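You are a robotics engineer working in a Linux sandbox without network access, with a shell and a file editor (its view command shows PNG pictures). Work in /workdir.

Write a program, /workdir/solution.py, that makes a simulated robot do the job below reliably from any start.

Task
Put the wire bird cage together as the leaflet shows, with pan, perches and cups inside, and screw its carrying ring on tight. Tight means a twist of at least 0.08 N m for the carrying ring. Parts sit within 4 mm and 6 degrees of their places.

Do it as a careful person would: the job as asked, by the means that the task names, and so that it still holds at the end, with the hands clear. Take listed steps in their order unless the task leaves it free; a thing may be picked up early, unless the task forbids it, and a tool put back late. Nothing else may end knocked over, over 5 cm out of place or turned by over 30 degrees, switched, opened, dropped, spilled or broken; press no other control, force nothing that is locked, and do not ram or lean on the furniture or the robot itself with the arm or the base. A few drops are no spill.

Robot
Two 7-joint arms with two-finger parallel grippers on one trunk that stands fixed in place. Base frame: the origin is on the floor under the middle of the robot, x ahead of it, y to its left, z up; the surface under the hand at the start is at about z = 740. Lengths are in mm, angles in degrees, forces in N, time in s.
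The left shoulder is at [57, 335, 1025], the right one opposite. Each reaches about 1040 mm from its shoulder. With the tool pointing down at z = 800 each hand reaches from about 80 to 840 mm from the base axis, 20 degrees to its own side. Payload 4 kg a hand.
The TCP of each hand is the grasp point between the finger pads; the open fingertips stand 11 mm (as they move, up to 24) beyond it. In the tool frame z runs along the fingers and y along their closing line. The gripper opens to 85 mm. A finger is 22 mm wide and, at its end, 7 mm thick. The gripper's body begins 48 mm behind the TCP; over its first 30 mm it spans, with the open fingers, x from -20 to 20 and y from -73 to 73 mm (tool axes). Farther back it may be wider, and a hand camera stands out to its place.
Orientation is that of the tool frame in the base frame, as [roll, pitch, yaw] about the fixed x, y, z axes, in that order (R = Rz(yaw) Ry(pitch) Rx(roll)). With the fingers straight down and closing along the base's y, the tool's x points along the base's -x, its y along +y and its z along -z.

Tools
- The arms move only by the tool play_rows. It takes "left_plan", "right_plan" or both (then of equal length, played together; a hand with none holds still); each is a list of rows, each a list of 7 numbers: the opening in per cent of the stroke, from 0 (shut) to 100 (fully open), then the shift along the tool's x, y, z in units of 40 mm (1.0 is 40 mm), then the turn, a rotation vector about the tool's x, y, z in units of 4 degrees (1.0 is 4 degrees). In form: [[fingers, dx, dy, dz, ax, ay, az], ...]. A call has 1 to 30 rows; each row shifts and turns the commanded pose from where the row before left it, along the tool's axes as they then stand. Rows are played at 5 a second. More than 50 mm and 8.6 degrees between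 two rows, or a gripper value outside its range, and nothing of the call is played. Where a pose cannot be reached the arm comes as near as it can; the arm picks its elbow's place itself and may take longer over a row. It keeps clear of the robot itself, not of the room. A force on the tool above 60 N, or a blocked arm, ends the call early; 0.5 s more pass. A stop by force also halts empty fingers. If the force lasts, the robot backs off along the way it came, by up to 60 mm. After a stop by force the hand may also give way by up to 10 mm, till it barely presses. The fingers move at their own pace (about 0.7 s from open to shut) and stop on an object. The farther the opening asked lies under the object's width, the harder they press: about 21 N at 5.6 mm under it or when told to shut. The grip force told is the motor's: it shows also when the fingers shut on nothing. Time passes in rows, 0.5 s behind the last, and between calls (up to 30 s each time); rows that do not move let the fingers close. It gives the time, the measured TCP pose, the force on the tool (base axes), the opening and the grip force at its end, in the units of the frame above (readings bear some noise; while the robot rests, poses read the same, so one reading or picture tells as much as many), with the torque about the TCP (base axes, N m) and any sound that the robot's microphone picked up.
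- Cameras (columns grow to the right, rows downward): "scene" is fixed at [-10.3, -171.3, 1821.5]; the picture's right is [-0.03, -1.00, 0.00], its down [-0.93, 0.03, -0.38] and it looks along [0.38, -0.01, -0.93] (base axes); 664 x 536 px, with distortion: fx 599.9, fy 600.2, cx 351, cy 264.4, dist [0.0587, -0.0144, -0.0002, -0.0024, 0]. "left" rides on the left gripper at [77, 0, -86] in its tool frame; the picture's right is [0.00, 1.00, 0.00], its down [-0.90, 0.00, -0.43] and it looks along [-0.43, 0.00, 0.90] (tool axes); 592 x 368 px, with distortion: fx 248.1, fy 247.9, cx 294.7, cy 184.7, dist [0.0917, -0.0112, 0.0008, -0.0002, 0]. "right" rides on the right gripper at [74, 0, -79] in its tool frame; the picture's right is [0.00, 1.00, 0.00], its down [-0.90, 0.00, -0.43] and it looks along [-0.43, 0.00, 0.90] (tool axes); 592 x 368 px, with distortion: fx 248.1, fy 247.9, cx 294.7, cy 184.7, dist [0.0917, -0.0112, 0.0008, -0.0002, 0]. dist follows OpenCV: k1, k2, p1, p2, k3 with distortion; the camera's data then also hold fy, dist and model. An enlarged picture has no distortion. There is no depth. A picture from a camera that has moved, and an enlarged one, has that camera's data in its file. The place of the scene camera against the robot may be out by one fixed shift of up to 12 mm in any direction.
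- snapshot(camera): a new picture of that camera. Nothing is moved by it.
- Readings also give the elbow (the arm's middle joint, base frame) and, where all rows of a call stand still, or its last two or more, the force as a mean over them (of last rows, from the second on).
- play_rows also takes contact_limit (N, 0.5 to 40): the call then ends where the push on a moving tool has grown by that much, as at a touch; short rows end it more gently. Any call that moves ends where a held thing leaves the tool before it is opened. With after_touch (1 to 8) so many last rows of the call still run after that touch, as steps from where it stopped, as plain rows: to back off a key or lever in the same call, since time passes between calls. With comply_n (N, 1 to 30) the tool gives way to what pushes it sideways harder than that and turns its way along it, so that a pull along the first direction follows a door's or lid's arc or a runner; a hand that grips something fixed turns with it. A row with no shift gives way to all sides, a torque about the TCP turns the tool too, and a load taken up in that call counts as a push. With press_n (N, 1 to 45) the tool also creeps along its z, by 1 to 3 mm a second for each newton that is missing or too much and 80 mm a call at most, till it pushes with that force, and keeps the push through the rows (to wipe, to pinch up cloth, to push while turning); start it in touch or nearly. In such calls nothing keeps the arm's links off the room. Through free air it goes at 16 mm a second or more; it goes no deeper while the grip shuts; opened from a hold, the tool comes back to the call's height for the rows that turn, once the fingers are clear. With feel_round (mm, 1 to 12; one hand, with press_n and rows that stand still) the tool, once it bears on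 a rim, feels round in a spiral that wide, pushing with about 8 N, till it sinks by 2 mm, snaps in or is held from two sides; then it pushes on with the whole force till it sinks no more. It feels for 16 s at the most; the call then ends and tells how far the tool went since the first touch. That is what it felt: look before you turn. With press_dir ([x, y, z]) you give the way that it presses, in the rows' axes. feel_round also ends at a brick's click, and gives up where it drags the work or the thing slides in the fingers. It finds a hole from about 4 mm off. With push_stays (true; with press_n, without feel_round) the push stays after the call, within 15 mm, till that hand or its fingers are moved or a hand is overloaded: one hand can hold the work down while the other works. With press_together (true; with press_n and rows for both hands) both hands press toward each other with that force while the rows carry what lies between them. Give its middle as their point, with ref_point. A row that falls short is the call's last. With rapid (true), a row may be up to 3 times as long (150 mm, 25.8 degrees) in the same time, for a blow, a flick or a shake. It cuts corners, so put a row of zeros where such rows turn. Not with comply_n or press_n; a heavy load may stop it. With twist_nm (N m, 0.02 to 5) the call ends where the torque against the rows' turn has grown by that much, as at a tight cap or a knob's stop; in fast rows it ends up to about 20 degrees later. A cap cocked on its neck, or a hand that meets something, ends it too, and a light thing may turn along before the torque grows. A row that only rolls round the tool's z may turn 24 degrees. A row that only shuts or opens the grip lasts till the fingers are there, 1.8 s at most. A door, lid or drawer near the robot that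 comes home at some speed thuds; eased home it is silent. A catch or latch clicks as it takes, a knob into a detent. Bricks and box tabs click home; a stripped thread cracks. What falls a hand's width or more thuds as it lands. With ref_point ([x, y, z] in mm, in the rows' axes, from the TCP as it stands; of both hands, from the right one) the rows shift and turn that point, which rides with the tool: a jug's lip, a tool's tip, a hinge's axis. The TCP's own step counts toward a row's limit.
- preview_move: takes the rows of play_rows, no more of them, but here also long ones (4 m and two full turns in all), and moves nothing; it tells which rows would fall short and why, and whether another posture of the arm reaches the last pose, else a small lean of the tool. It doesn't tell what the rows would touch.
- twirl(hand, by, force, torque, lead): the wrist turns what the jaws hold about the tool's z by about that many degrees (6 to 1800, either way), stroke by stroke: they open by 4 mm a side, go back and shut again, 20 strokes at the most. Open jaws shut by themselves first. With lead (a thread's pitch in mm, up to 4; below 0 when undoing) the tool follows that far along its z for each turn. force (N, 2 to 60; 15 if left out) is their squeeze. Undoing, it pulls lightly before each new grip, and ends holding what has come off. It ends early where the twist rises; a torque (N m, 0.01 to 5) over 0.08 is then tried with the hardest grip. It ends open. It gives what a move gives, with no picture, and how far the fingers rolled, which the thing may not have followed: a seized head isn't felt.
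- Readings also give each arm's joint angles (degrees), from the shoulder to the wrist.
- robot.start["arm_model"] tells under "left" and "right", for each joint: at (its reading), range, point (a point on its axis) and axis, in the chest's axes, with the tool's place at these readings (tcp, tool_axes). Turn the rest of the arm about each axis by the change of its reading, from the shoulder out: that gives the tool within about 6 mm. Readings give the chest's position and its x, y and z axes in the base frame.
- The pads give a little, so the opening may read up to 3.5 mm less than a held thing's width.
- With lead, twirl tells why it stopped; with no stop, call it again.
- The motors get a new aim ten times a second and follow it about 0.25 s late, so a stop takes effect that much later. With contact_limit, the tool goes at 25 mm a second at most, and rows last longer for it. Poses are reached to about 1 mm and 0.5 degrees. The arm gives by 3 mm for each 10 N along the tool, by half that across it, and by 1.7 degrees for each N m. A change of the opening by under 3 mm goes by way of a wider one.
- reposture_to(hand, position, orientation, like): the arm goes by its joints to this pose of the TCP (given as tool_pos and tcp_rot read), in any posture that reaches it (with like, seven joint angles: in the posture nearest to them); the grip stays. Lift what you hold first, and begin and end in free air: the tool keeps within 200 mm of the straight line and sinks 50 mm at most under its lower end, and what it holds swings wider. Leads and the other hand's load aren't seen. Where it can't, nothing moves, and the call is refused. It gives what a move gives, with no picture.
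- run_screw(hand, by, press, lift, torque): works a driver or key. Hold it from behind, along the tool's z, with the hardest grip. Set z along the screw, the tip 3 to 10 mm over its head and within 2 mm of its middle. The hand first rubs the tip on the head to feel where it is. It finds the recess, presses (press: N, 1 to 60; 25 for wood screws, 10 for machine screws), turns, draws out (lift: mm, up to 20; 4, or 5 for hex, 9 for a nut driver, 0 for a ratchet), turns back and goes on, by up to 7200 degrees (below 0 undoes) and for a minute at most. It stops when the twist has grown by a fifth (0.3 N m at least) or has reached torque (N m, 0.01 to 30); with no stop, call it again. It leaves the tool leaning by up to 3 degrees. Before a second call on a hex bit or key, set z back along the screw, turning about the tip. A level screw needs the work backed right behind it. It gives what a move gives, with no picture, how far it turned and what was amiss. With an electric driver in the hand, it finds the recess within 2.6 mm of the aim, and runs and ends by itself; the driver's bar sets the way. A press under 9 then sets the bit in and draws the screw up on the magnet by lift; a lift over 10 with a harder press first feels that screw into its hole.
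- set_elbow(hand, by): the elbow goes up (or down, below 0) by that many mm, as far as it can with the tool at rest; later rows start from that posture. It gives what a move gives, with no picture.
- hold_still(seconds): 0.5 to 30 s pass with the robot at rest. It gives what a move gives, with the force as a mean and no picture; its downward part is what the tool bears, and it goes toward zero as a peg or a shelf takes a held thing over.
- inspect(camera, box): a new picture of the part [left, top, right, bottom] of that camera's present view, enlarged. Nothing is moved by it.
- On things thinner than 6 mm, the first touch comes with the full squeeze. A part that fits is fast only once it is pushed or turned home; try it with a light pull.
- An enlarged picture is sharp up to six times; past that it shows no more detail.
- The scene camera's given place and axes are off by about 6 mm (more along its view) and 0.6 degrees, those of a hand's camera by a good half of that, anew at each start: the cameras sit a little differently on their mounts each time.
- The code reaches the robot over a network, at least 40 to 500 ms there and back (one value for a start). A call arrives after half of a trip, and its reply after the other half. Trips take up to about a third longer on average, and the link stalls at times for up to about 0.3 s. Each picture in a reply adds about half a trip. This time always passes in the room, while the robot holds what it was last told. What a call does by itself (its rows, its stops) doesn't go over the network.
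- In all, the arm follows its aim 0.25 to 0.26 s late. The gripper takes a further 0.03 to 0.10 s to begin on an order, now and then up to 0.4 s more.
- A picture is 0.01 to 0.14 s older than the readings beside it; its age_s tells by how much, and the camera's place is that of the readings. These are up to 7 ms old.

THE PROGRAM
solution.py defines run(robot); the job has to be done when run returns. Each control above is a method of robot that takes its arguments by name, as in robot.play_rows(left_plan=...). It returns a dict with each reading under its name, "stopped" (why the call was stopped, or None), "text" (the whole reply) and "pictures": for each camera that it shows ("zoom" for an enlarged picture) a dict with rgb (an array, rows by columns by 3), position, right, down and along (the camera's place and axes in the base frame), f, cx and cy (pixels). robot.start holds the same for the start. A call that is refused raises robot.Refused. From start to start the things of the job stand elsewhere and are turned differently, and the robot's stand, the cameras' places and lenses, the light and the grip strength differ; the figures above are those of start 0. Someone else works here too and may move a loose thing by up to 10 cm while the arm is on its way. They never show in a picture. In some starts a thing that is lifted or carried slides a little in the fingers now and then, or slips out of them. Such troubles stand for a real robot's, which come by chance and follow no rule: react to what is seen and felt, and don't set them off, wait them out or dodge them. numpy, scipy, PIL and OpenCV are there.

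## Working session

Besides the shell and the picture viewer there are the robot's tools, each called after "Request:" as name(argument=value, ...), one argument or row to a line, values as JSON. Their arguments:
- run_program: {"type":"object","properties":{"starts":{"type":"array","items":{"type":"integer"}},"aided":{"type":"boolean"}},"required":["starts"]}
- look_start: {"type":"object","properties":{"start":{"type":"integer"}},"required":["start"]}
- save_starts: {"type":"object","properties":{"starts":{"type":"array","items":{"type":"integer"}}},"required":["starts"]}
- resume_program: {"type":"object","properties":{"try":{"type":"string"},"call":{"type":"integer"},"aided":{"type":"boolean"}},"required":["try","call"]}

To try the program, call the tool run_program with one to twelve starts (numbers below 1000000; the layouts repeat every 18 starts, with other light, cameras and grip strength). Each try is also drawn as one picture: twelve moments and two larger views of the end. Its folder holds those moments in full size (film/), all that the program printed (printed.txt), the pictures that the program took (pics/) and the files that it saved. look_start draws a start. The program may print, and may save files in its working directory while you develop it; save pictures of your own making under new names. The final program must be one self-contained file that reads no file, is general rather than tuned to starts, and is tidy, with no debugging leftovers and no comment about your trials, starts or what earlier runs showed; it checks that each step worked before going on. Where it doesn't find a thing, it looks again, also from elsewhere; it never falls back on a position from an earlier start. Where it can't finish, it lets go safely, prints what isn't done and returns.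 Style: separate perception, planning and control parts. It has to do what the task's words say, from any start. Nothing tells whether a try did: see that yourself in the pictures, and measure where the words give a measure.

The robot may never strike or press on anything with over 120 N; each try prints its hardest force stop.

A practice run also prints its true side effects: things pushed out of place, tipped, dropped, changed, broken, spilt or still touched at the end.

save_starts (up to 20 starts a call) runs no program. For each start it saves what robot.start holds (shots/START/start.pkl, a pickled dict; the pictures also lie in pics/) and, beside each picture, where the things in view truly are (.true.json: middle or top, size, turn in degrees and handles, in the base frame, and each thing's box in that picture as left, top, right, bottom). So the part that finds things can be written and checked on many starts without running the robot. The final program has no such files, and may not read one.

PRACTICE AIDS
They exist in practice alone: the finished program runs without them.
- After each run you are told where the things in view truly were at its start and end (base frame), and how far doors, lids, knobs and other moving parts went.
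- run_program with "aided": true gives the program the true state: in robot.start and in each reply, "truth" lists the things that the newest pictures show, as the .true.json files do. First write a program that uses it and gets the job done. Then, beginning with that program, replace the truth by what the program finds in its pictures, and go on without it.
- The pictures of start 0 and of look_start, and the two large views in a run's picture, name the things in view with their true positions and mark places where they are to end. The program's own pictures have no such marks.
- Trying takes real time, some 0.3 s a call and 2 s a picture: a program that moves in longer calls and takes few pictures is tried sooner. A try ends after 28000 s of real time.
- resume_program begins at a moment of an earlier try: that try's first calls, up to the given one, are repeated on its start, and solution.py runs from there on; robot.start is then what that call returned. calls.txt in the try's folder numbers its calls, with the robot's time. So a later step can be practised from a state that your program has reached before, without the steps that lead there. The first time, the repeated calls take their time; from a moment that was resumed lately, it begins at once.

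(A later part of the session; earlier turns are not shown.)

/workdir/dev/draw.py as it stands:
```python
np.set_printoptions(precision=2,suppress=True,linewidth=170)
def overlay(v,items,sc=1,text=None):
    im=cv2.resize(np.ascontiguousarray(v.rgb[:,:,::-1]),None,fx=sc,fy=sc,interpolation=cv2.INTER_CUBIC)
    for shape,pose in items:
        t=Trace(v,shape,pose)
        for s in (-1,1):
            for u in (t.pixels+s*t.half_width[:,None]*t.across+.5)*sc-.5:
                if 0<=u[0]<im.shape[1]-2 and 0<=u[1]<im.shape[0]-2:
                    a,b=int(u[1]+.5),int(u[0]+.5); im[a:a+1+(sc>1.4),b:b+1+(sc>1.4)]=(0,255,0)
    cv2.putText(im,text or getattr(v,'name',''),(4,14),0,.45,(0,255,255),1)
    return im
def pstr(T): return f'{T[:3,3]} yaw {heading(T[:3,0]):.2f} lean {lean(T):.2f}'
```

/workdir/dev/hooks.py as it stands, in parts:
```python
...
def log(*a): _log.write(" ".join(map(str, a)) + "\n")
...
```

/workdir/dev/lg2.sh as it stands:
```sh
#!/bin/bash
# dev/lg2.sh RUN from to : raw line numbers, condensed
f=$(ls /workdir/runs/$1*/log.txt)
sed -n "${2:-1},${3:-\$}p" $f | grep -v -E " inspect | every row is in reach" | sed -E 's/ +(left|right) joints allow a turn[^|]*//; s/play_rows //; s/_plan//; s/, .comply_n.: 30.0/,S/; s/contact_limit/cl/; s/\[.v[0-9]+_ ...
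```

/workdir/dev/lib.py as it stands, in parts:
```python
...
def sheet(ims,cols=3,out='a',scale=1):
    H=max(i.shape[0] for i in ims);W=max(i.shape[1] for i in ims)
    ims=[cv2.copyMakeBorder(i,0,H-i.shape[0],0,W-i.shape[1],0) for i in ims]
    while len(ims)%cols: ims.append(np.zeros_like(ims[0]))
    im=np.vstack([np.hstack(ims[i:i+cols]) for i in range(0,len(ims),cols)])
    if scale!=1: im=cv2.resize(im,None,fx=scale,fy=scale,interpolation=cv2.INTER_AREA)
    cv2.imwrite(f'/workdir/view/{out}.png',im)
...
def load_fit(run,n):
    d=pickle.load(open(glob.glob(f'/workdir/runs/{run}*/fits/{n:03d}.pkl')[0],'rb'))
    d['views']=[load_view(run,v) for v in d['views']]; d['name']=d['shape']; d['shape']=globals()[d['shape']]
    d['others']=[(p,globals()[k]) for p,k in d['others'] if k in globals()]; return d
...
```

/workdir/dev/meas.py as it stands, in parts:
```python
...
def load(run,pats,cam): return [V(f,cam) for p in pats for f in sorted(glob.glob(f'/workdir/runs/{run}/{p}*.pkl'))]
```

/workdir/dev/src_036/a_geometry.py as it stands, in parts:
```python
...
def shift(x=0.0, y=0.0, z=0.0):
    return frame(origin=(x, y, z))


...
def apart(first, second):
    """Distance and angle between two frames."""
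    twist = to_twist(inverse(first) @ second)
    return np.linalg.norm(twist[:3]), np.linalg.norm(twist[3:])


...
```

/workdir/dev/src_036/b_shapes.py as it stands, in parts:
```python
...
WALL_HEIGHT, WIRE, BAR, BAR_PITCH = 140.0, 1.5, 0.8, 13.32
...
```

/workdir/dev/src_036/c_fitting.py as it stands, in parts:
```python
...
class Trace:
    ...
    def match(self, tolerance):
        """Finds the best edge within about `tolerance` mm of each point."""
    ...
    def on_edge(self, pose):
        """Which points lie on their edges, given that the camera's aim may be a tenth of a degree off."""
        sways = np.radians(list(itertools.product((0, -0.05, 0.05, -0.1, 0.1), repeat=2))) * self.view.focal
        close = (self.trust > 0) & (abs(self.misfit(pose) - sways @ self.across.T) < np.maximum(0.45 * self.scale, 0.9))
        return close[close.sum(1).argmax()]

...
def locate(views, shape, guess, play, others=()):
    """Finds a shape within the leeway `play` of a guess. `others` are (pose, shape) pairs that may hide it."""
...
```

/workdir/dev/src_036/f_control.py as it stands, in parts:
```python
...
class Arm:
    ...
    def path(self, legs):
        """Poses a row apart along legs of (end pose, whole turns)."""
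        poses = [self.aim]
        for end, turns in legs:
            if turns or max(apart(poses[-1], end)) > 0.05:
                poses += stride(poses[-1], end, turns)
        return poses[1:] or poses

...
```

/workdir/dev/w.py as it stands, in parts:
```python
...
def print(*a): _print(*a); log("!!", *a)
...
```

```bash
cd /workdir && W=170 dev/lg2.sh 036_start129 9 70 | grep "fit"; python3 - <<'PYEOF'
import sys; sys.path.insert(0,'dev')
from lib import *
ims=[cv2.imread(glob.glob(f'runs/036_start129/fits/{n:03d}_*.jpg')[0]) for n in (14,15,16,19,54)]
print([i.shape for i in ims])
PYEOF
```

```text
  fit 2 LEAFLET q=0.77 n=877 [ 754.71 -179.42  733.95] yaw -94.60 lean 0.25 moved [-0.73 -0.97 -1.05 -0.03  0.24 -0.26] c5l
  fit 3 BASE q=0.83 n=1835 [ 394.3  -168.22  741.18] yaw 16.07 lean 0.04 moved [-0.3   1.64  3.14  0.04  0.01  0.54] c5l
  fit 4 RACK q=0.78 n=1764 [429.53 139.23 741.06] yaw -88.99 lean 0.35 moved [-1.42  0.37  0.65  0.28 -0.2   0.06] c5l
  fit 5 DOOR_WALL q=0.85 n=1200 [313.56 173.18 750.96] yaw -89.34 lean 4.39 moved [-0.94 -0.45  1.55  0.33  0.3  -0.33] c23l
  fit 6 DOOR_WALL q=0.65 n=1200 [313.35 186.51 751.05] yaw -89.20 lean 4.39 moved [-0.02 -0.06  0.08 -0.   -0.    0.14] c23l
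  fit 7 DOOR_WALL q=0.62 n=1200 [313.72 159.93 751.06] yaw -89.36 lean 4.38 moved [-0.07  0.    0.13  0.    0.04 -0.02] c23l
  fit 8 ? q=0.95 n=246 [313.64 173.17 750.81] yaw -89.28 lean 4.34 moved [ 0.01  0.1  -0.14  0.05 -0.    0.06] c23l
  fit 9 ? q=0.96 n=246 [313.63 173.16 750.83] yaw 90.71 lean 4.35 moved [-0.02 -0.08 -0.12 -0.03  0.01  0.05] c23l
  fit 10 RINGED_WALL q=0.81 n=1200 [388.41 174.08 751.18] yaw -89.33 lean 5.81 moved [-0.53 -0.57  1.4  -1.09  0.3  -0.32] c24l
  fit 11 RINGED_WALL q=0.63 n=1200 [388.2  187.42 750.85] yaw -89.04 lean 5.74 moved [-0.02 -0.02 -0.34  0.07  0.03  0.3 ] c24l
  fit 12 RINGED_WALL q=0.63 n=1200 [388.69 160.82 750.97] yaw -89.25 lean 5.72 moved [-0.06  0.14 -0.18  0.09  0.05  0.09] c24l
  fit 13 ? q=0.70 n=198 [388.27 174.06 751.09] yaw -89.31 lean 5.79 moved [ 0.01 -0.13 -0.11  0.03 -0.    0.02] c24l
  fit 14 ? q=0.30 n=189 [388.82 174.72 751.1 ] yaw 90.68 lean 5.86 moved [ 0.64 -0.42 -0.04  0.05  0.07  0.  ] c24l
  fit 15 LONG_WALL q=0.77 n=1200 [483.94 175.4  751.79] yaw -89.28 lean 4.34 moved [-0.17 -0.45  1.55  0.38  0.32 -0.26] c25l
  fit 16 LONG_WALL q=0.70 n=1200 [483.74 188.68 751.52] yaw -89.19 lean 4.32 moved [ 0.04 -0.01 -0.29  0.02  0.01  0.09] c25l
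  fit 17 LONG_WALL q=0.67 n=1200 [484.08 162.02 751.5 ] yaw -89.21 lean 4.34 moved [ 0.06 -0.01 -0.27  0.01  0.01  0.07] c25l
  fit 18 ? q=0.81 n=81 [484.2  175.63 752.34] yaw -89.20 lean 4.35 moved [-0.22  0.22  0.57 -0.01 -0.02  0.08] c25l
  fit 19 ? q=0.33 n=79 [483.21 175.32 752.03] yaw 90.73 lean 4.27 moved [-0.07  0.75  0.18 -0.08 -0.01  0.01] c25l
  fit 20 LONG_WALL q=0.74 n=1200 [553.18 174.1  749.62] yaw -88.83 lean 6.23 moved [ 2.35 -1.13 -1.03  0.21 -4.09 -0.16] c26l
  fit 21 LONG_WALL q=0.70 n=1165 [552.51 194.14 746.2 ] yaw -88.44 lean 11.23 moved [-6.93 -0.11 -1.93 -0.07 -5.96 -0.1 ] c26l
  fit 22 LONG_WALL q=0.77 n=1200 [553.49 155.68 750.51] yaw -88.67 lean 7.97 moved [ 5.12 -0.03 -0.5  -0.03 -2.26 -0.02] c26l
  fit 23 LONG_WALL q=0.72 n=1200 [553.85 138.01 751.51] yaw -88.49 lean 9.53 moved [ 4.35  0.03 -1.02  0.04 -1.84  0.03] c26l
  fit 24 ? q=0.64 n=69 [554.39 155.73 750.42] yaw -88.70 lean 8.03 moved [-0.05  0.9  -0.01 -0.09 -0.   -0.03] c26l
  fit 25 ? q=0.55 n=71 [553.53 155.88 750.52] yaw 91.39 lean 8.00 moved [ 0.2  -0.04  0.04  0.02  0.02  0.06] c26l
  fit 26 PERCH q=0.85 n=389 [350.81  66.16 765.64] yaw -89.22 lean 90.09 moved [-0.24  0.71 -0.12 -0.19 -0.22 -0.  ] c27l
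  fit 27 PERCH q=0.83 n=383 [351.26  23.13 765.58] yaw -89.23 lean 90.02 moved [-0.21  0.5   0.19 -0.26 -0.23  0.  ] c28l
[(373, 1184, 3), (373, 1184, 3), (373, 1184, 3), (373, 1184, 3), (373, 592, 3)]
```

```bash
cd /workdir && python3 - <<'PYEOF'
import sys; sys.path.insert(0,'dev')
from lib import *
ims=[cv2.imread(glob.glob(f'runs/036_start129/fits/{n:03d}_*.jpg')[0]) for n in (20,22,54)]
sheet([i[::-1,::-1].copy() for i in ims],1,'a',1.3)
PYEOF
```

```text
(no output)
```

View /workdir/view/a.png

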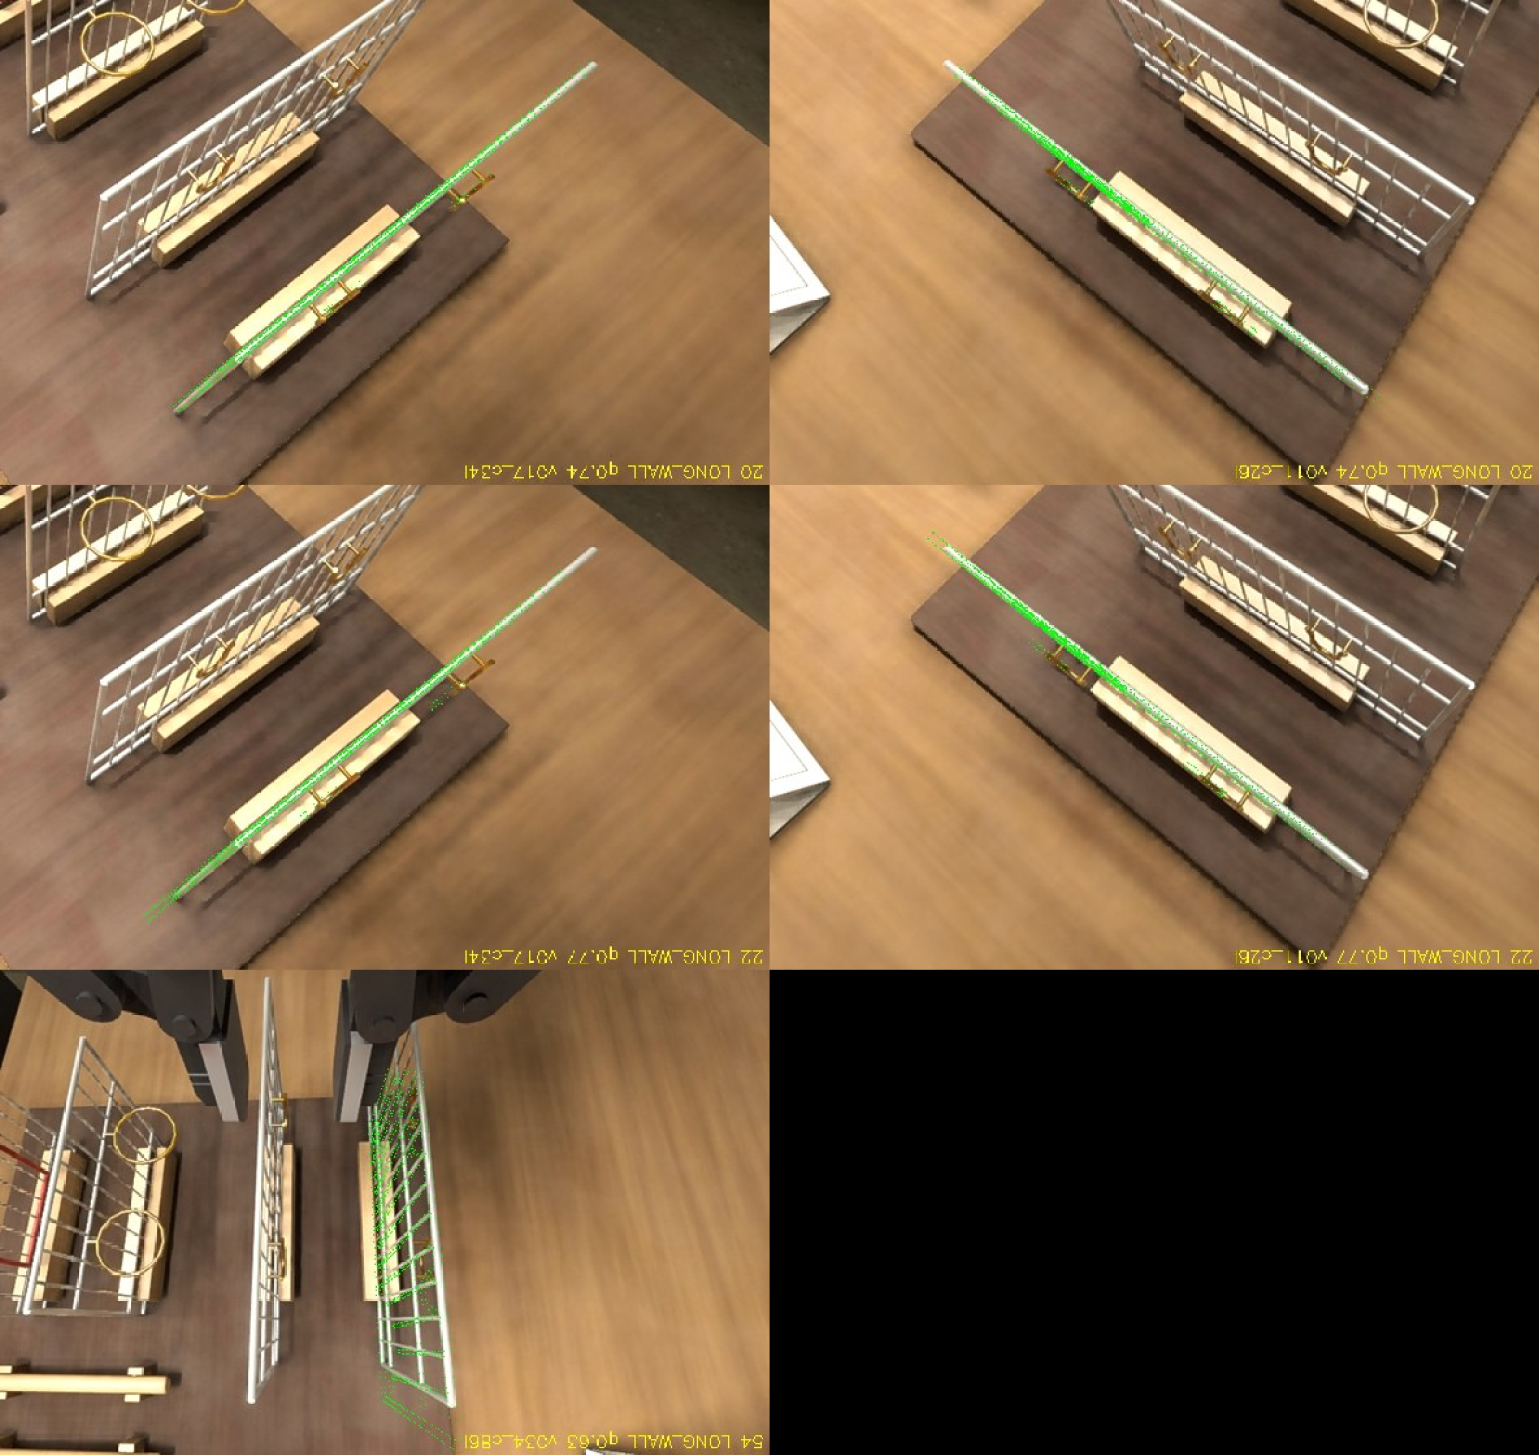

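```bash
cd /workdir && nproc && cat dev/hooks.py | head -70
```

```text
2
# ---- development hooks (never part of the final program)
import os, pickle, time
np.set_printoptions(precision=2, suppress=True, linewidth=200)
_log = open("log.txt", "w", buffering=1)
_count = {"view": 0, "fit": 0, "call": 0}
SHAPE_NAMES = {id(v): k for k, v in list(globals().items()) if isinstance(v, Shape)}
def log(*a): _log.write(" ".join(map(str, a)) + "\n")
def say(*a): print(*a); log("##", *a)
class Spy:
    def __init__(s, robot):
        s.robot, s.start, s.Refused, s.last = robot, robot.start, robot.Refused, robot.start
        s.truth = {}
        s.note(robot.start)
    def note(s, r):
        if r.get("truth"): s.seen = r["truth"]
    def __getattr__(s, name):
        def call(**k):
            _count["call"] += 1
            try: r = getattr(s.robot, name)(**k)
            except s.Refused as e:
                log(_count["call"], name, "REFUSED", e); raise
            s.note(r)
            if "right_tool_pos" in r: s.last = r
            sides = [h for h in ("left", "right") if f"{h}_plan" in k or k.get("hand") == h]
            short = {a: (len(b) if a.endswith("_plan") else b) for a, b in k.items()}
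            extra = ""
            for h in sides:
                if f"{h}_tool_pos" in r:
                    extra += f" {h[0]} {r[h+'_tool_pos']} {r[h+'_tcp_rot']} F{r[h+'_wrist_force']} M{r[h+'_moment']} gap {r[h+'_finger_gap']} J{[round(j) for j in r[h+'_joint angles']]}"
            notes = [l for l in r["text"].split("\n") if l.strip() and not l.startswith(("time_s", "left_", "right_", "chest"))] if name not in ("inspect", "snapshot") else []
            log(_count["call"], r.get("time_s", ""), name, short, extra, "STOP " + str(r["stopped"]) if r.get("stopped") else "", " | ".join(notes)[:400])
            return r
        return call
_look, _locate = Arm.look, locate
def _spy_look(self, *a, **k):
    v = _look(self, *a, **k)
    v.name = f"v{_count['view']:03d}_c{_count['call']}{self.side[0]}"; _count["view"] += 1
    v.tool = self.pose
    return v
Arm.look = _spy_look
def dump_view(v):
    os.makedirs("views", exist_ok=True)
    name = getattr(v, "name", "x")
    if not os.path.exists(f"views/{name}.pkl"):
        hands = [(p, [g for g in range(90) if hand_shape(g) is sh][0]) for p, sh in v.screens]
        pickle.dump(dict(png=cv2.imencode(".png", v.rgb)[1], f=v.focal, cx=v.centre[0] + .5, cy=v.centre[1] + .5, pose=v.pose, hands=hands, tool=getattr(v, "tool", None)), open(f"views/{name}.pkl", "wb"))
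    return name
def locate(views, shape, guess, play, others=()):
    fit = _locate(views, shape, guess, play, others)
    n = _count["fit"]; _count["fit"] += 1
    what = SHAPE_NAMES.get(id(shape), "?")
    os.makedirs("fits", exist_ok=True)
    log(f"  fit {n} {what} q={fit.quality:.2f} n={sum(map(len, fit.traces))} {pstr(fit.pose)} moved {to_twist(inverse(guess) @ fit.pose)} {[getattr(v,'name','') for v in views]}")
    ims = [overlay(v, [(shape, fit.pose)], text=f"{n} {what} q{fit.quality:.2f} {getattr(v,'name','')}") for v in views]
    H = max(i.shape[0] for i in ims)
    cv2.imwrite(f"fits/{n:03d}_{what}.jpg", np.hstack([cv2.copyMakeBorder(i, 0, H - i.shape[0], 0, 0, 0) for i in ims]), [cv2.IMWRITE_JPEG_QUALITY, 88])
    pickle.dump(dict(views=[dump_view(v) for v in views], shape=what, guess=guess, play=play, pose=fit.pose, q=fit.quality, others=[(p, SHAPE_NAMES.get(id(sh))) for p, sh in others]), open(f"fits/{n:03d}.pkl", "wb"))
    return fit
```

```bash
cd /workdir && cat > dev/pitchstat.py <<'PYEOF'
import sys; sys.path.insert(0,'/workdir/dev')
from lib import *
import re
for run in sys.argv[1:]:
  for d in sorted(glob.glob(f'/workdir/runs/{run}*')):
    name=os.path.basename(d); phase=''; seen=set(); out=[]
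    for line in open(d+'/log.txt'):
        if line.startswith('>>'): phase=line.split()[1]
        m=re.match(r"  fit (\d+) (\w+_WALL) .*(\['v.*)",line)
        if m and phase in('pick','set_in','lower','hand_over','put_down') and m[3] not in seen:
            seen.add(m[3]); f=load_fit(name,int(m[1]))
            alts=[locate(f['views'],f['shape'],f['pose']@shift(w),f['play'],f['others']) for w in (-BAR_PITCH,BAR_PITCH)]
            best=max(alts,key=lambda a:a.quality)
            print(name,m[1],phase,m[2],len(f['views']),f"{f['q']:.2f} {best.quality-f['q']:+.2f}",round(apart(best.pose,f['pose'])[0],1),flush=True)
PYEOF
export OMP_NUM_THREADS=1 OPENBLAS_NUM_THREADS=1
(timeout 570 python3 dev/pitchstat.py 036 > /tmp/a.txt 2>&1 & timeout 570 python3 dev/pitchstat.py 034 > /tmp/b.txt 2>&1; wait); wc -l /tmp/a.txt /tmp/b.txt
cat /tmp/a.txt /tmp/b.txt | grep -v start129 | awk '{k=$3"_"$5; n[k]++; if(!(k in m)||$7>m[k])m[k]=$7; s[k]+=$7; q[k]+=$6} END{for(k in n) print k,n[k],"meanq",q[k]/n[k],"mean",s[k]/n[k],"max",m[k]}'
cat /tmp/a.txt /tmp/b.txt | awk '$7>-0.04' | head -70
```

```text
  192 /tmp/a.txt
  147 /tmp/b.txt
  339 total
lower_4 3 meanq 0.976667 mean -0.0633333 max -0.04
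set_in_4 86 meanq 0.961279 mean -0.0824419 max +0.04
pick_1 99 meanq 0.827273 mean -0.069596 max +0.13
lower_1 9 meanq 0.914444 mean -0.0688889 max -0.01
set_in_1 86 meanq 0.913372 mean -0.0947674 max +0.07
036_start122 78 set_in LONG_WALL 1 0.91 -0.03 13.7
036_start124 80 set_in RINGED_WALL 1 0.90 +0.02 1.7
036_start125 64 pick LONG_WALL 1 0.79 -0.03 13.3
036_start126 82 set_in RINGED_WALL 1 0.89 -0.03 3.9
036_start127 69 pick LONG_WALL 1 0.81 -0.01 13.5
036_start128 69 pick LONG_WALL 1 0.79 -0.02 13.3
036_start129 54 pick LONG_WALL 1 0.63 +0.15 19.4
036_start129 55 set_in LONG_WALL 1 0.82 +0.07 13.4
036_start129 57 set_in LONG_WALL 4 0.78 +0.10 13.3
036_start129 65 lower LONG_WALL 1 0.76 +0.10 13.6
036_start129 73 lower LONG_WALL 1 0.82 +0.07 13.6
036_start129 75 lower LONG_WALL 4 0.88 +0.10 13.3
036_start129 77 lower LONG_WALL 1 0.84 +0.05 13.6
036_start129 79 lower LONG_WALL 1 0.84 +0.07 13.5
036_start129 81 lower LONG_WALL 4 0.86 +0.12 13.4
036_start129 83 lower LONG_WALL 1 0.78 +0.10 13.5
036_start129 91 set_in LONG_WALL 1 0.83 +0.08 13.4
036_start129 93 set_in LONG_WALL 4 0.89 +0.10 13.3
036_start129 95 lower LONG_WALL 1 0.83 +0.10 13.5
036_start129 97 lower LONG_WALL 1 0.81 +0.08 13.4
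036_start129 99 lower LONG_WALL 4 0.85 +0.12 13.3
036_start129 101 lower LONG_WALL 1 0.85 +0.05 13.6
036_start129 103 lower LONG_WALL 1 0.85 +0.05 13.5
036_start129 105 lower LONG_WALL 4 0.87 +0.11 13.3
036_start129 107 lower LONG_WALL 1 0.83 +0.07 13.6
036_start129 109 set_in LONG_WALL 1 0.85 +0.08 13.5
036_start129 111 set_in LONG_WALL 4 0.89 +0.09 13.3
036_start129 113 lower LONG_WALL 1 0.81 +0.08 13.5
036_start129 115 lower LONG_WALL 1 0.82 +0.03 13.6
036_start129 117 lower LONG_WALL 4 0.88 +0.10 13.3
036_start129 119 lower LONG_WALL 1 0.84 +0.08 13.6
036_start129 121 lower LONG_WALL 1 0.86 +0.05 13.5
036_start129 123 lower LONG_WALL 4 0.86 +0.12 13.3
036_start129 125 lower LONG_WALL 1 0.78 +0.08 13.6
036_start129 133 pick LONG_WALL 1 0.38 -0.02 12.3
036_start129 149 pick LONG_WALL 1 0.80 -0.02 13.7
036_start129 158 pick LONG_WALL 1 0.74 -0.03 13.5
036_start129 165 hand_over LONG_WALL 1 0.41 +0.03 13.5
036_start129 172 pick LONG_WALL 1 0.76 -0.02 13.5
036_start129 179 set_in LONG_WALL 1 0.77 -0.01 13.8
036_start129 189 lower LONG_WALL 1 0.74 -0.01 13.5
036_start129 197 lower LONG_WALL 1 0.78 -0.03 13.5
036_start129 213 lower LONG_WALL 1 0.74 +0.00 14.2
036_start129 231 lower LONG_WALL 1 0.75 +0.04 12.9
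036_start129 239 set_in LONG_WALL 1 0.80 -0.03 13.7
036_start129 249 lower LONG_WALL 1 0.71 +0.04 13.2
036_start129 257 lower LONG_WALL 1 0.78 -0.03 13.8
036_start129 273 lower LONG_WALL 1 0.75 +0.02 12.9
036_start129 291 lower LONG_WALL 1 0.72 +0.02 12.8
036_start129 299 set_in LONG_WALL 1 0.80 -0.01 13.4
036_start133 62 pick LONG_WALL 1 0.78 -0.02 13.4
036_start133 63 set_in LONG_WALL 1 0.90 -0.03 13.8
036_start134 67 pick LONG_WALL 1 0.75 -0.00 13.2
036_start134 68 set_in LONG_WALL 1 0.97 -0.03 13.4
036_start137 67 pick LONG_WALL 1 0.80 -0.03 14.1
034_start100 53 pick LONG_WALL 1 0.82 -0.02 13.3
034_start100 61 set_in LONG_WALL 1 0.81 -0.03 13.9
034_start101 53 pick LONG_WALL 1 0.78 +0.01 13.3
034_start101 62 set_in LONG_WALL 1 0.72 +0.04 17.3
034_start103 65 pick LONG_WALL 1 0.81 -0.01 13.3
034_start103 66 set_in LONG_WALL 1 0.86 -0.00 13.2
034_start105 79 pick LONG_WALL 1 0.69 +0.08 15.2
034_start105 80 set_in LONG_WALL 1 0.85 +0.07 13.6
034_start105 82 set_in LONG_WALL 4 0.93 +0.04 13.5
034_start105 122 lower LONG_WALL 1 0.93 -0.01 13.0
034_start105 136 pick LONG_WALL 1 0.72 +0.13 13.3
034_start106 72 pick LONG_WALL 1 0.82 -0.03 13.3
034_start106 73 set_in LONG_WALL 1 0.90 -0.03 13.4
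034_start106 87 set_in RINGED_WALL 1 0.94 -0.01 1.6
034_start107 54 pick LONG_WALL 1 0.83 -0.02 13.3
```

```bash
cd /workdir && cat > dev/pitchstat.py <<'PYEOF'
import sys; sys.path.insert(0,'/workdir/dev')
from lib import *
import re
def ends(fit,shape):
    if not fit.traces: return [0,0],[0,0]
    on=np.concatenate([t.on_edge(fit.pose) for t in fit.traces]); x=np.concatenate([t.points[:,0] for t in fit.traces])
    sel=[s*x>shape.high[0]-10 for s in (-1,1)]
    return [int(on[s].sum()) for s in sel],[int(s.sum()) for s in sel]
res=[]
for run in sys.argv[2:]:
  for d in sorted(glob.glob(f'/workdir/runs/{run}*')):
    name=os.path.basename(d); phase=''; seen=set(); out=[]; k=0
    for line in open(d+'/log.txt'):
        if line.startswith('>>'): phase=line.split()[1]
        m=re.match(r"  fit (\d+) (\w+_WALL) .*(\['v.*)",line)
        if m and m[3]+m[2] not in seen and k<30:
            k+=1
            seen.add(m[3]+m[2]); f=load_fit(name,int(m[1]))
            fits=[locate(f['views'],f['shape'],f['guess'],f['play'],f['others'])]
            fits+=[locate(f['views'],f['shape'],f['pose']@shift(w),f['play'],f['others']) for w in (-BAR_PITCH,BAR_PITCH)]
            res.append((name,int(m[1]),phase,m[2],len(f['views']),[(a.quality,*ends(a,f['shape']),apart(a.pose,f['pose'])[0]) for a in fits]))
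            pickle.dump(res,open(sys.argv[1],'wb'))
PYEOF
export OMP_NUM_THREADS=1 OPENBLAS_NUM_THREADS=1
(timeout 570 python3 dev/pitchstat.py /tmp/ps_a.pkl 036 > /tmp/a.txt 2>&1 & timeout 570 python3 dev/pitchstat.py /tmp/ps_b.pkl 034 > /tmp/b.txt 2>&1; wait); cat /tmp/a.txt /tmp/b.txt
python3 - <<'PYEOF'
import pickle,numpy as np
res=pickle.load(open('/tmp/ps_a.pkl','rb'))+pickle.load(open('/tmp/ps_b.pkl','rb'))
print(len(res))
def sc(a): return sum(a[1])/(sum(a[2])+10)
def sm(a): return min((o+5)/(n+8) for o,n in zip(a[1],a[2]))
import collections
st=collections.defaultdict(list)
for name,n,phase,shape,nv,fits in res:
    alts=[a for a in fits[1:] if a[3]>8]
    if not alts: continue
    d1=max(map(sc,alts))-sc(fits[0]); d2=max(map(sm,alts))-sm(fits[0]); dq=max(a[0] for a in alts)-fits[0][0]
    if d1>-0.03 or d2>-0.03: print(name,n,phase,shape[:4],nv,f"q {fits[0][0]:.2f} {dq:+.2f} | {sc(fits[0]):.2f} {d1:+.2f} | {sm(fits[0]):.2f} {d2:+.2f}",fits[0][1],fits[0][2])
    else: st[phase,nv].append((sc(fits[0]),d1,sm(fits[0]),d2))
for k,v in st.items(): print(k,len(v),np.round(np.mean(v,0),2),np.round(np.min(v,0),2))
PYEOF
```

```text
524
036_start122 76 check LONG 1 q 0.91 -0.06 | 0.50 +0.05 | 0.77 -0.14 [5, 5] [5, 5]
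036_start122 77 pick LONG 1 q 0.77 -0.05 | 0.70 -0.19 | 0.62 -0.01 [40, 0] [47, 0]
036_start122 83 check LONG 1 q 0.81 +0.01 | 0.45 +0.28 | 0.71 -0.09 [5, 4] [6, 4]
036_start122 90 check RING 1 q 0.75 -0.04 | 0.72 -0.09 | 0.62 +0.00 [44, 0] [51, 0]
036_start122 97 check DOOR 1 q 0.89 -0.09 | 0.32 +0.26 | 0.54 +0.09 [2, 5] [5, 7]
036_start123 61 check LONG 1 q 0.77 +0.04 | 0.40 +0.02 | 0.50 +0.12 [18, 2] [38, 2]
036_start123 62 pick LONG 1 q 0.79 -0.06 | 0.77 -0.25 | 0.62 -0.00 [43, 0] [46, 0]
036_start123 68 check LONG 1 q 0.94 -0.05 | 0.50 +0.25 | 0.77 -0.14 [5, 5] [5, 5]
036_start123 90 check RING 1 q 0.84 -0.04 | 0.45 +0.05 | 0.67 -0.07 [3, 7] [4, 8]
036_start124 65 pick LONG 1 q 0.84 -0.05 | 0.76 -0.20 | 0.62 +0.00 [44, 0] [48, 0]
036_start124 71 check LONG 1 q 0.89 +0.01 | 0.62 +0.06 | 0.67 -0.04 [28, 1] [36, 1]
036_start124 78 check DOOR 1 q 0.91 -0.08 | 0.55 +0.06 | 0.77 -0.14 [5, 7] [5, 7]
036_start124 85 check RING 1 q 0.90 -0.08 | 0.40 +0.39 | 0.58 +0.20 [6, 2] [6, 4]
036_start125 70 check LONG 1 q 0.84 +0.01 | 0.65 +0.01 | 0.67 -0.04 [1, 30] [1, 37]
036_start126 65 pick LONG 1 q 0.79 -0.04 | 0.74 -0.19 | 0.62 +0.00 [43, 0] [48, 0]
036_start126 80 check DOOR 1 q 0.87 -0.07 | 0.46 +0.03 | 0.58 +0.01 [23, 2] [40, 4]
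036_start126 87 check RING 1 q 0.86 -0.07 | 0.43 +0.14 | 0.67 -0.04 [5, 5] [6, 7]
036_start127 69 pick LONG 1 q 0.81 -0.01 | 0.67 -0.08 | 0.62 +0.00 [41, 0] [51, 0]
036_start127 76 pick LONG 1 q 0.83 -0.05 | 0.75 -0.24 | 0.62 -0.01 [0, 46] [0, 51]
036_start127 82 check LONG 1 q 0.90 +0.00 | 0.41 +0.11 | 0.64 -0.02 [4, 5] [6, 6]
036_start127 83 pick DOOR 1 q 0.85 -0.07 | 0.80 -0.11 | 0.65 -0.03 [48, 8] [48, 12]
036_start127 96 check RING 1 q 0.85 -0.05 | 0.67 -0.08 | 0.50 +0.12 [0, 39] [2, 46]
036_start128 10 take_stock RING 2 q 0.17 +0.01 | 0.10 -0.01 | 0.07 +0.02 [3, 19] [100, 102]
036_start128 20 take_stock LONG 2 q 0.71 -0.00 | 0.48 +0.03 | 0.33 +0.18 [13, 60] [47, 95]
036_start128 68 check LONG 1 q 0.88 +0.03 | 0.67 +0.07 | 0.67 -0.04 [31, 1] [37, 1]
036_start128 75 check LONG 1 q 0.75 +0.00 | 0.70 -0.13 | 0.60 +0.03 [1, 32] [2, 35]
036_start128 82 check DOOR 1 q 0.92 -0.12 | 0.30 +0.01 | 0.57 -0.15 [3, 3] [4, 6]
036_start129 54 pick LONG 1 q 0.63 +0.15 | 0.17 +0.64 | 0.16 +0.59 [9, 3] [21, 41]
036_start129 55 set_in LONG 1 q 0.82 +0.07 | 0.20 +0.64 | 0.24 +0.62 [6, 6] [14, 37]
036_start129 57 set_in LONG 4 q 0.78 +0.10 | 0.34 +0.57 | 0.10 +0.82 [85, 9] [134, 131]
036_start129 65 lower LONG 1 q 0.76 +0.10 | 0.27 +0.57 | 0.22 +0.63 [16, 5] [32, 37]
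036_start129 73 lower LONG 1 q 0.82 +0.07 | 0.38 +0.46 | 0.30 +0.58 [23, 8] [36, 35]
036_start129 75 lower LONG 4 q 0.88 +0.10 | 0.40 +0.56 | 0.16 +0.81 [91, 18] [131, 132]
036_start129 77 lower LONG 1 q 0.84 +0.05 | 0.23 +0.56 | 0.18 +0.55 [12, 3] [20, 36]
036_start129 79 lower LONG 1 q 0.84 +0.07 | 0.12 +0.71 | 0.15 +0.69 [6, 2] [15, 39]
036_start129 81 lower LONG 4 q 0.86 +0.12 | 0.38 +0.59 | 0.12 +0.85 [91, 12] [132, 132]
036_start129 83 lower LONG 1 q 0.78 +0.10 | 0.22 +0.61 | 0.24 +0.64 [12, 6] [36, 37]
036_start129 91 set_in LONG 1 q 0.83 +0.08 | 0.23 +0.58 | 0.18 +0.60 [12, 3] [18, 37]
036_start129 93 set_in LONG 4 q 0.89 +0.10 | 0.46 +0.50 | 0.11 +0.87 [118, 10] [133, 134]
036_start129 95 lower LONG 1 q 0.83 +0.10 | 0.46 +0.38 | 0.18 +0.70 [35, 3] [36, 36]
036_start129 97 lower LONG 1 q 0.81 +0.08 | 0.30 +0.56 | 0.23 +0.66 [19, 5] [36, 35]
036_start129 99 lower LONG 4 q 0.85 +0.12 | 0.39 +0.56 | 0.06 +0.89 [105, 4] [132, 134]
036_start129 101 lower LONG 1 q 0.85 +0.05 | 0.29 +0.52 | 0.29 +0.57 [12, 8] [21, 37]
036_start129 103 lower LONG 1 q 0.85 +0.05 | 0.32 +0.47 | 0.28 +0.52 [13, 8] [18, 38]
036_start129 105 lower LONG 4 q 0.87 +0.11 | 0.36 +0.60 | 0.10 +0.87 [90, 9] [131, 133]
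036_start129 107 lower LONG 1 q 0.83 +0.07 | 0.39 +0.43 | 0.20 +0.63 [28, 4] [35, 37]
036_start129 109 set_in LONG 1 q 0.85 +0.08 | 0.25 +0.57 | 0.20 +0.62 [13, 4] [21, 37]
036_start129 111 set_in LONG 4 q 0.89 +0.09 | 0.48 +0.45 | 0.12 +0.82 [121, 12] [134, 131]
036_start129 113 lower LONG 1 q 0.81 +0.08 | 0.41 +0.43 | 0.18 +0.71 [31, 3] [36, 36]
036_start129 115 lower LONG 1 q 0.82 +0.03 | 0.41 +0.25 | 0.31 +0.21 [24, 9] [34, 37]
036_start129 117 lower LONG 4 q 0.88 +0.10 | 0.47 +0.49 | 0.12 +0.86 [117, 11] [131, 131]
036_start129 119 lower LONG 1 q 0.84 +0.08 | 0.18 +0.63 | 0.18 +0.60 [9, 3] [20, 36]
036_start129 121 lower LONG 1 q 0.86 +0.05 | 0.18 +0.66 | 0.18 +0.67 [9, 3] [19, 37]
036_start131 67 check LONG 1 q 0.92 -0.04 | 0.48 +0.17 | 0.69 -0.07 [4, 6] [5, 6]
036_start131 68 pick LONG 1 q 0.85 -0.07 | 0.74 -0.22 | 0.62 +0.00 [0, 43] [0, 48]
036_start131 81 check RING 1 q 0.85 -0.02 | 0.51 +0.14 | 0.58 +0.04 [30, 3] [52, 3]
036_start131 88 check DOOR 1 q 0.90 -0.08 | 0.48 +0.13 | 0.69 -0.07 [4, 6] [5, 6]
036_start133 61 check LONG 1 q 0.97 -0.06 | 0.45 +0.22 | 0.67 -0.04 [6, 3] [6, 4]
036_start133 62 pick LONG 1 q 0.78 -0.02 | 0.67 -0.14 | 0.62 +0.00 [38, 0] [47, 0]
036_start133 68 check LONG 1 q 0.93 +0.01 | 0.72 +0.07 | 0.75 +0.10 [4, 35] [4, 40]
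036_start133 88 check RING 1 q 0.86 -0.03 | 0.57 -0.12 | 0.65 -0.02 [35, 3] [54, 3]
036_start134 60 pick LONG 1 q 0.84 -0.06 | 0.78 -0.19 | 0.62 +0.00 [45, 0] [48, 0]
036_start134 66 check LONG 1 q 0.93 -0.02 | 0.44 +0.14 | 0.73 -0.10 [5, 3] [5, 3]
036_start134 67 pick LONG 1 q 0.75 -0.00 | 0.62 -0.10 | 0.62 +0.00 [0, 38] [0, 51]
036_start134 80 check RING 1 q 0.97 -0.08 | 0.57 +0.13 | 0.79 -0.16 [6, 7] [6, 7]
036_start134 87 check DOOR 1 q 0.90 -0.10 | 0.57 +0.03 | 0.79 -0.16 [6, 7] [6, 7]
036_start137 66 check LONG 1 q 0.83 -0.01 | 0.59 +0.12 | 0.67 -0.04 [28, 1] [38, 1]
036_start137 74 check LONG 1 q 0.89 +0.03 | 0.27 +0.46 | 0.33 +0.30 [10, 4] [38, 4]
036_start137 75 pick DOOR 1 q 0.83 -0.07 | 0.67 -0.11 | 0.36 +0.26 [46, 3] [49, 14]
034_start100 59 check LONG 1 q 0.87 +0.01 | 0.68 +0.00 | 0.62 +0.00 [34, 0] [40, 0]
034_start100 60 pick LONG 1 q 0.81 -0.06 | 0.75 -0.18 | 0.62 +0.00 [43, 0] [47, 0]
034_start100 66 check LONG 1 q 0.84 +0.01 | 0.71 -0.01 | 0.67 -0.04 [1, 33] [1, 37]
034_start100 73 check RING 1 q 0.91 -0.07 | 0.40 +0.10 | 0.62 -0.00 [5, 3] [5, 5]
034_start101 59 check LONG 1 q 0.87 -0.01 | 0.62 +0.10 | 0.67 -0.04 [28, 1] [36, 1]
034_start101 73 check LONG 1 q 0.87 +0.00 | 0.32 +0.32 | 0.41 +0.22 [13, 3] [36, 4]
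034_start101 81 pick RING 1 q 0.83 -0.04 | 0.73 -0.09 | 0.59 +0.08 [8, 53] [14, 59]
034_start101 87 check RING 1 q 0.85 -0.05 | 0.50 -0.02 | 0.60 +0.02 [24, 2] [40, 2]
034_start102 59 check LONG 1 q 0.95 -0.05 | 0.47 +0.08 | 0.73 -0.10 [3, 6] [3, 6]
034_start102 60 pick LONG 1 q 0.84 -0.04 | 0.75 -0.25 | 0.62 -0.02 [0, 44] [0, 49]
034_start102 66 check LONG 1 q 0.85 -0.01 | 0.72 -0.00 | 0.69 -0.07 [35, 4] [39, 5]
034_start102 80 check DOOR 1 q 0.85 -0.09 | 0.39 +0.25 | 0.67 -0.04 [4, 3] [4, 4]
034_start103 23 take_stock LONG 2 q 0.87 -0.03 | 0.81 -0.14 | 0.74 -0.03 [37, 54] [49, 54]
034_start103 64 check LONG 1 q 0.90 -0.03 | 0.41 +0.19 | 0.73 -0.10 [4, 3] [4, 3]
034_start103 71 check LONG 1 q 0.85 -0.04 | 0.45 +0.01 | 0.69 -0.11 [4, 5] [5, 5]
034_start103 78 check DOOR 1 q 0.80 +0.01 | 0.70 -0.01 | 0.70 -0.07 [41, 2] [49, 2]
034_start103 85 check RING 1 q 0.95 -0.07 | 0.50 +0.02 | 0.71 -0.09 [5, 6] [6, 6]
034_start104 20 take_stock LONG 2 q 0.85 -0.02 | 0.76 -0.09 | 0.67 +0.04 [32, 57] [47, 60]
034_start104 66 check LONG 1 q 0.85 -0.02 | 0.35 +0.22 | 0.64 -0.01 [2, 5] [3, 7]
034_start104 73 check RING 1 q 0.81 -0.04 | 0.44 -0.05 | 0.53 +0.10 [26, 1] [51, 1]
034_start104 80 check DOOR 1 q 0.91 -0.09 | 0.35 +0.29 | 0.62 +0.01 [3, 4] [5, 5]
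034_start105 20 take_stock LONG 2 q 0.85 +0.03 | 0.57 +0.03 | 0.60 +0.04 [30, 34] [45, 57]
034_start105 79 pick LONG 1 q 0.69 +0.08 | 0.55 +0.23 | 0.55 +0.21 [7, 27] [14, 38]
034_start105 80 set_in LONG 1 q 0.85 +0.07 | 0.48 +0.39 | 0.18 +0.75 [3, 37] [36, 37]
034_start105 82 set_in LONG 4 q 0.93 +0.04 | 0.60 +0.34 | 0.17 +0.79 [9, 120] [76, 129]
034_start105 95 check LONG 1 q 0.26 +0.00 | 0.46 +0.16 | 0.57 -0.11 [1, 22] [1, 39]
034_start105 97 check LONG 2 q 0.19 +0.02 | 0.17 +0.35 | 0.39 +0.07 [2, 3] [10, 9]
034_start105 98 find LONG 2 q 0.23 +0.03 | 0.20 +0.14 | 0.44 -0.07 [3, 2] [10, 5]
034_start105 104 examine LONG 2 q 0.43 +0.20 | 0.23 +0.06 | 0.10 -0.00 [31, 1] [74, 55]
034_start105 135 check LONG 1 q 0.93 +0.02 | 0.69 -0.18 | 0.62 +0.00 [36, 0] [42, 0]
034_start105 136 pick LONG 1 q 0.72 +0.13 | 0.26 +0.54 | 0.23 +0.62 [6, 18] [40, 43]
034_start105 137 find LONG 2 q 0.62 +0.07 | 0.28 +0.07 | 0.62 +0.00 [5, 0] [8, 0]
034_start105 151 examine LONG 2 q 0.17 +0.02 | 0.04 +0.09 | 0.08 +0.10 [4, 0] [103, 0]
034_start105 160 examine LONG 2 q 0.48 +0.08 | 0.29 +0.18 | 0.33 +0.19 [42, 0] [135, 0]
034_start105 169 examine LONG 2 q 0.23 +0.01 | 0.08 +0.02 | 0.08 +0.04 [11, 2] [76, 82]
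034_start105 178 examine LONG 2 q 0.04 +0.01 | 0.05 +0.00 | 0.08 +0.02 [0, 7] [56, 88]
034_start105 187 examine LONG 2 q 0.33 +0.01 | 0.28 +0.03 | 0.33 +0.03 [35, 0] [113, 0]
034_start105 196 find LONG 2 q 0.54 -0.27 | 0.26 -0.14 | 0.59 +0.04 [5, 0] [9, 0]
034_start106 20 take_stock LONG 2 q 0.66 -0.03 | 0.43 -0.00 | 0.44 -0.16 [22, 35] [40, 82]
034_start106 65 pick LONG 1 q 0.86 -0.06 | 0.81 -0.25 | 0.62 +0.00 [0, 47] [0, 48]
034_start106 72 pick LONG 1 q 0.82 -0.03 | 0.77 -0.17 | 0.62 +0.00 [44, 0] [47, 0]
034_start106 78 check LONG 1 q 0.86 +0.02 | 0.64 +0.02 | 0.56 +0.07 [32, 0] [39, 1]
034_start106 85 check DOOR 1 q 0.90 -0.09 | 0.46 +0.23 | 0.60 +0.03 [8, 4] [9, 7]
034_start106 92 check RING 1 q 0.80 -0.04 | 0.41 +0.21 | 0.64 -0.07 [5, 4] [6, 6]
034_start107 54 pick LONG 1 q 0.83 -0.02 | 0.78 -0.26 | 0.62 +0.00 [0, 46] [0, 49]
034_start107 60 check LONG 1 q 0.88 -0.00 | 0.60 +0.09 | 0.64 -0.01 [28, 2] [37, 3]
034_start107 61 pick LONG 1 q 0.76 -0.03 | 0.71 -0.21 | 0.62 -0.03 [45, 0] [53, 0]
034_start107 67 check LONG 1 q 0.86 -0.00 | 0.52 +0.12 | 0.73 -0.10 [3, 8] [3, 8]
034_start107 75 pick RING 1 q 0.84 -0.20 | 0.79 -0.27 | 0.62 -0.03 [56, 0] [61, 0]
034_start107 81 check RING 1 q 0.91 -0.09 | 0.52 +0.14 | 0.71 -0.09 [7, 5] [7, 6]
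034_start108 53 pick LONG 1 q 0.80 -0.03 | 0.70 -0.15 | 0.62 +0.00 [0, 40] [0, 47]
034_start108 65 lower LONG 1 q 0.89 -0.01 | 0.71 -0.01 | 0.62 +0.00 [32, 0] [35, 0]
034_start108 68 check LONG 1 q 0.88 -0.01 | 0.68 +0.00 | 0.67 -0.04 [33, 1] [39, 1]
034_start108 82 check RING 1 q 0.91 -0.08 | 0.41 +0.39 | 0.62 +0.22 [6, 3] [7, 5]
034_start109 82 check RING 1 q 0.81 -0.06 | 0.35 +0.05 | 0.60 -0.09 [1, 5] [2, 5]
034_start89 55 pick LONG 1 q 0.82 -0.04 | 0.79 -0.28 | 0.62 -0.01 [0, 48] [0, 51]
034_start89 75 check DOOR 1 q 0.75 +0.06 | 0.75 -0.08 | 0.60 +0.03 [1, 43] [2, 47]
034_start89 82 check RING 1 q 0.93 -0.07 | 0.57 +0.06 | 0.79 -0.16 [6, 7] [6, 7]
034_start98 73 check LONG 1 q 0.89 -0.02 | 0.39 +0.01 | 0.67 -0.14 [4, 3] [4, 4]
034_start98 87 check RING 1 q 0.60 +0.02 | 0.52 +0.02 | 0.60 +0.02 [33, 2] [55, 2]
034_start98 94 check DOOR 1 q 0.75 +0.02 | 0.73 -0.01 | 0.73 -0.10 [40, 3] [46, 3]
('take_stock', 2) 90 [ 0.77 -0.43  0.76 -0.53] [ 0.5  -0.75  0.4  -0.86]
('pick', 1) 70 [ 0.78 -0.34  0.73 -0.33] [ 0.54 -0.52  0.52 -0.86]
('set_in', 1) 85 [ 0.82 -0.36  0.85 -0.54] [ 0.52 -0.76  0.51 -0.79]
('set_in', 4) 85 [ 0.91 -0.39  0.9  -0.61] [ 0.61 -0.64  0.61 -0.91]
('lower', 1) 8 [ 0.78 -0.27  0.79 -0.3 ] [ 0.66 -0.42  0.67 -0.53]
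('check', 1) 25 [ 0.63 -0.2   0.7  -0.18] [ 0.41 -0.46  0.62 -0.4 ]
('find', 2) 13 [ 0.85 -0.58  0.85 -0.75] [ 0.77 -0.65  0.73 -0.89]
('examine', 2) 15 [ 0.84 -0.53  0.84 -0.74] [ 0.39 -0.66  0.34 -0.89]
('lower', 4) 3 [ 0.91 -0.32  0.92 -0.55] [ 0.91 -0.36  0.91 -0.68]
```

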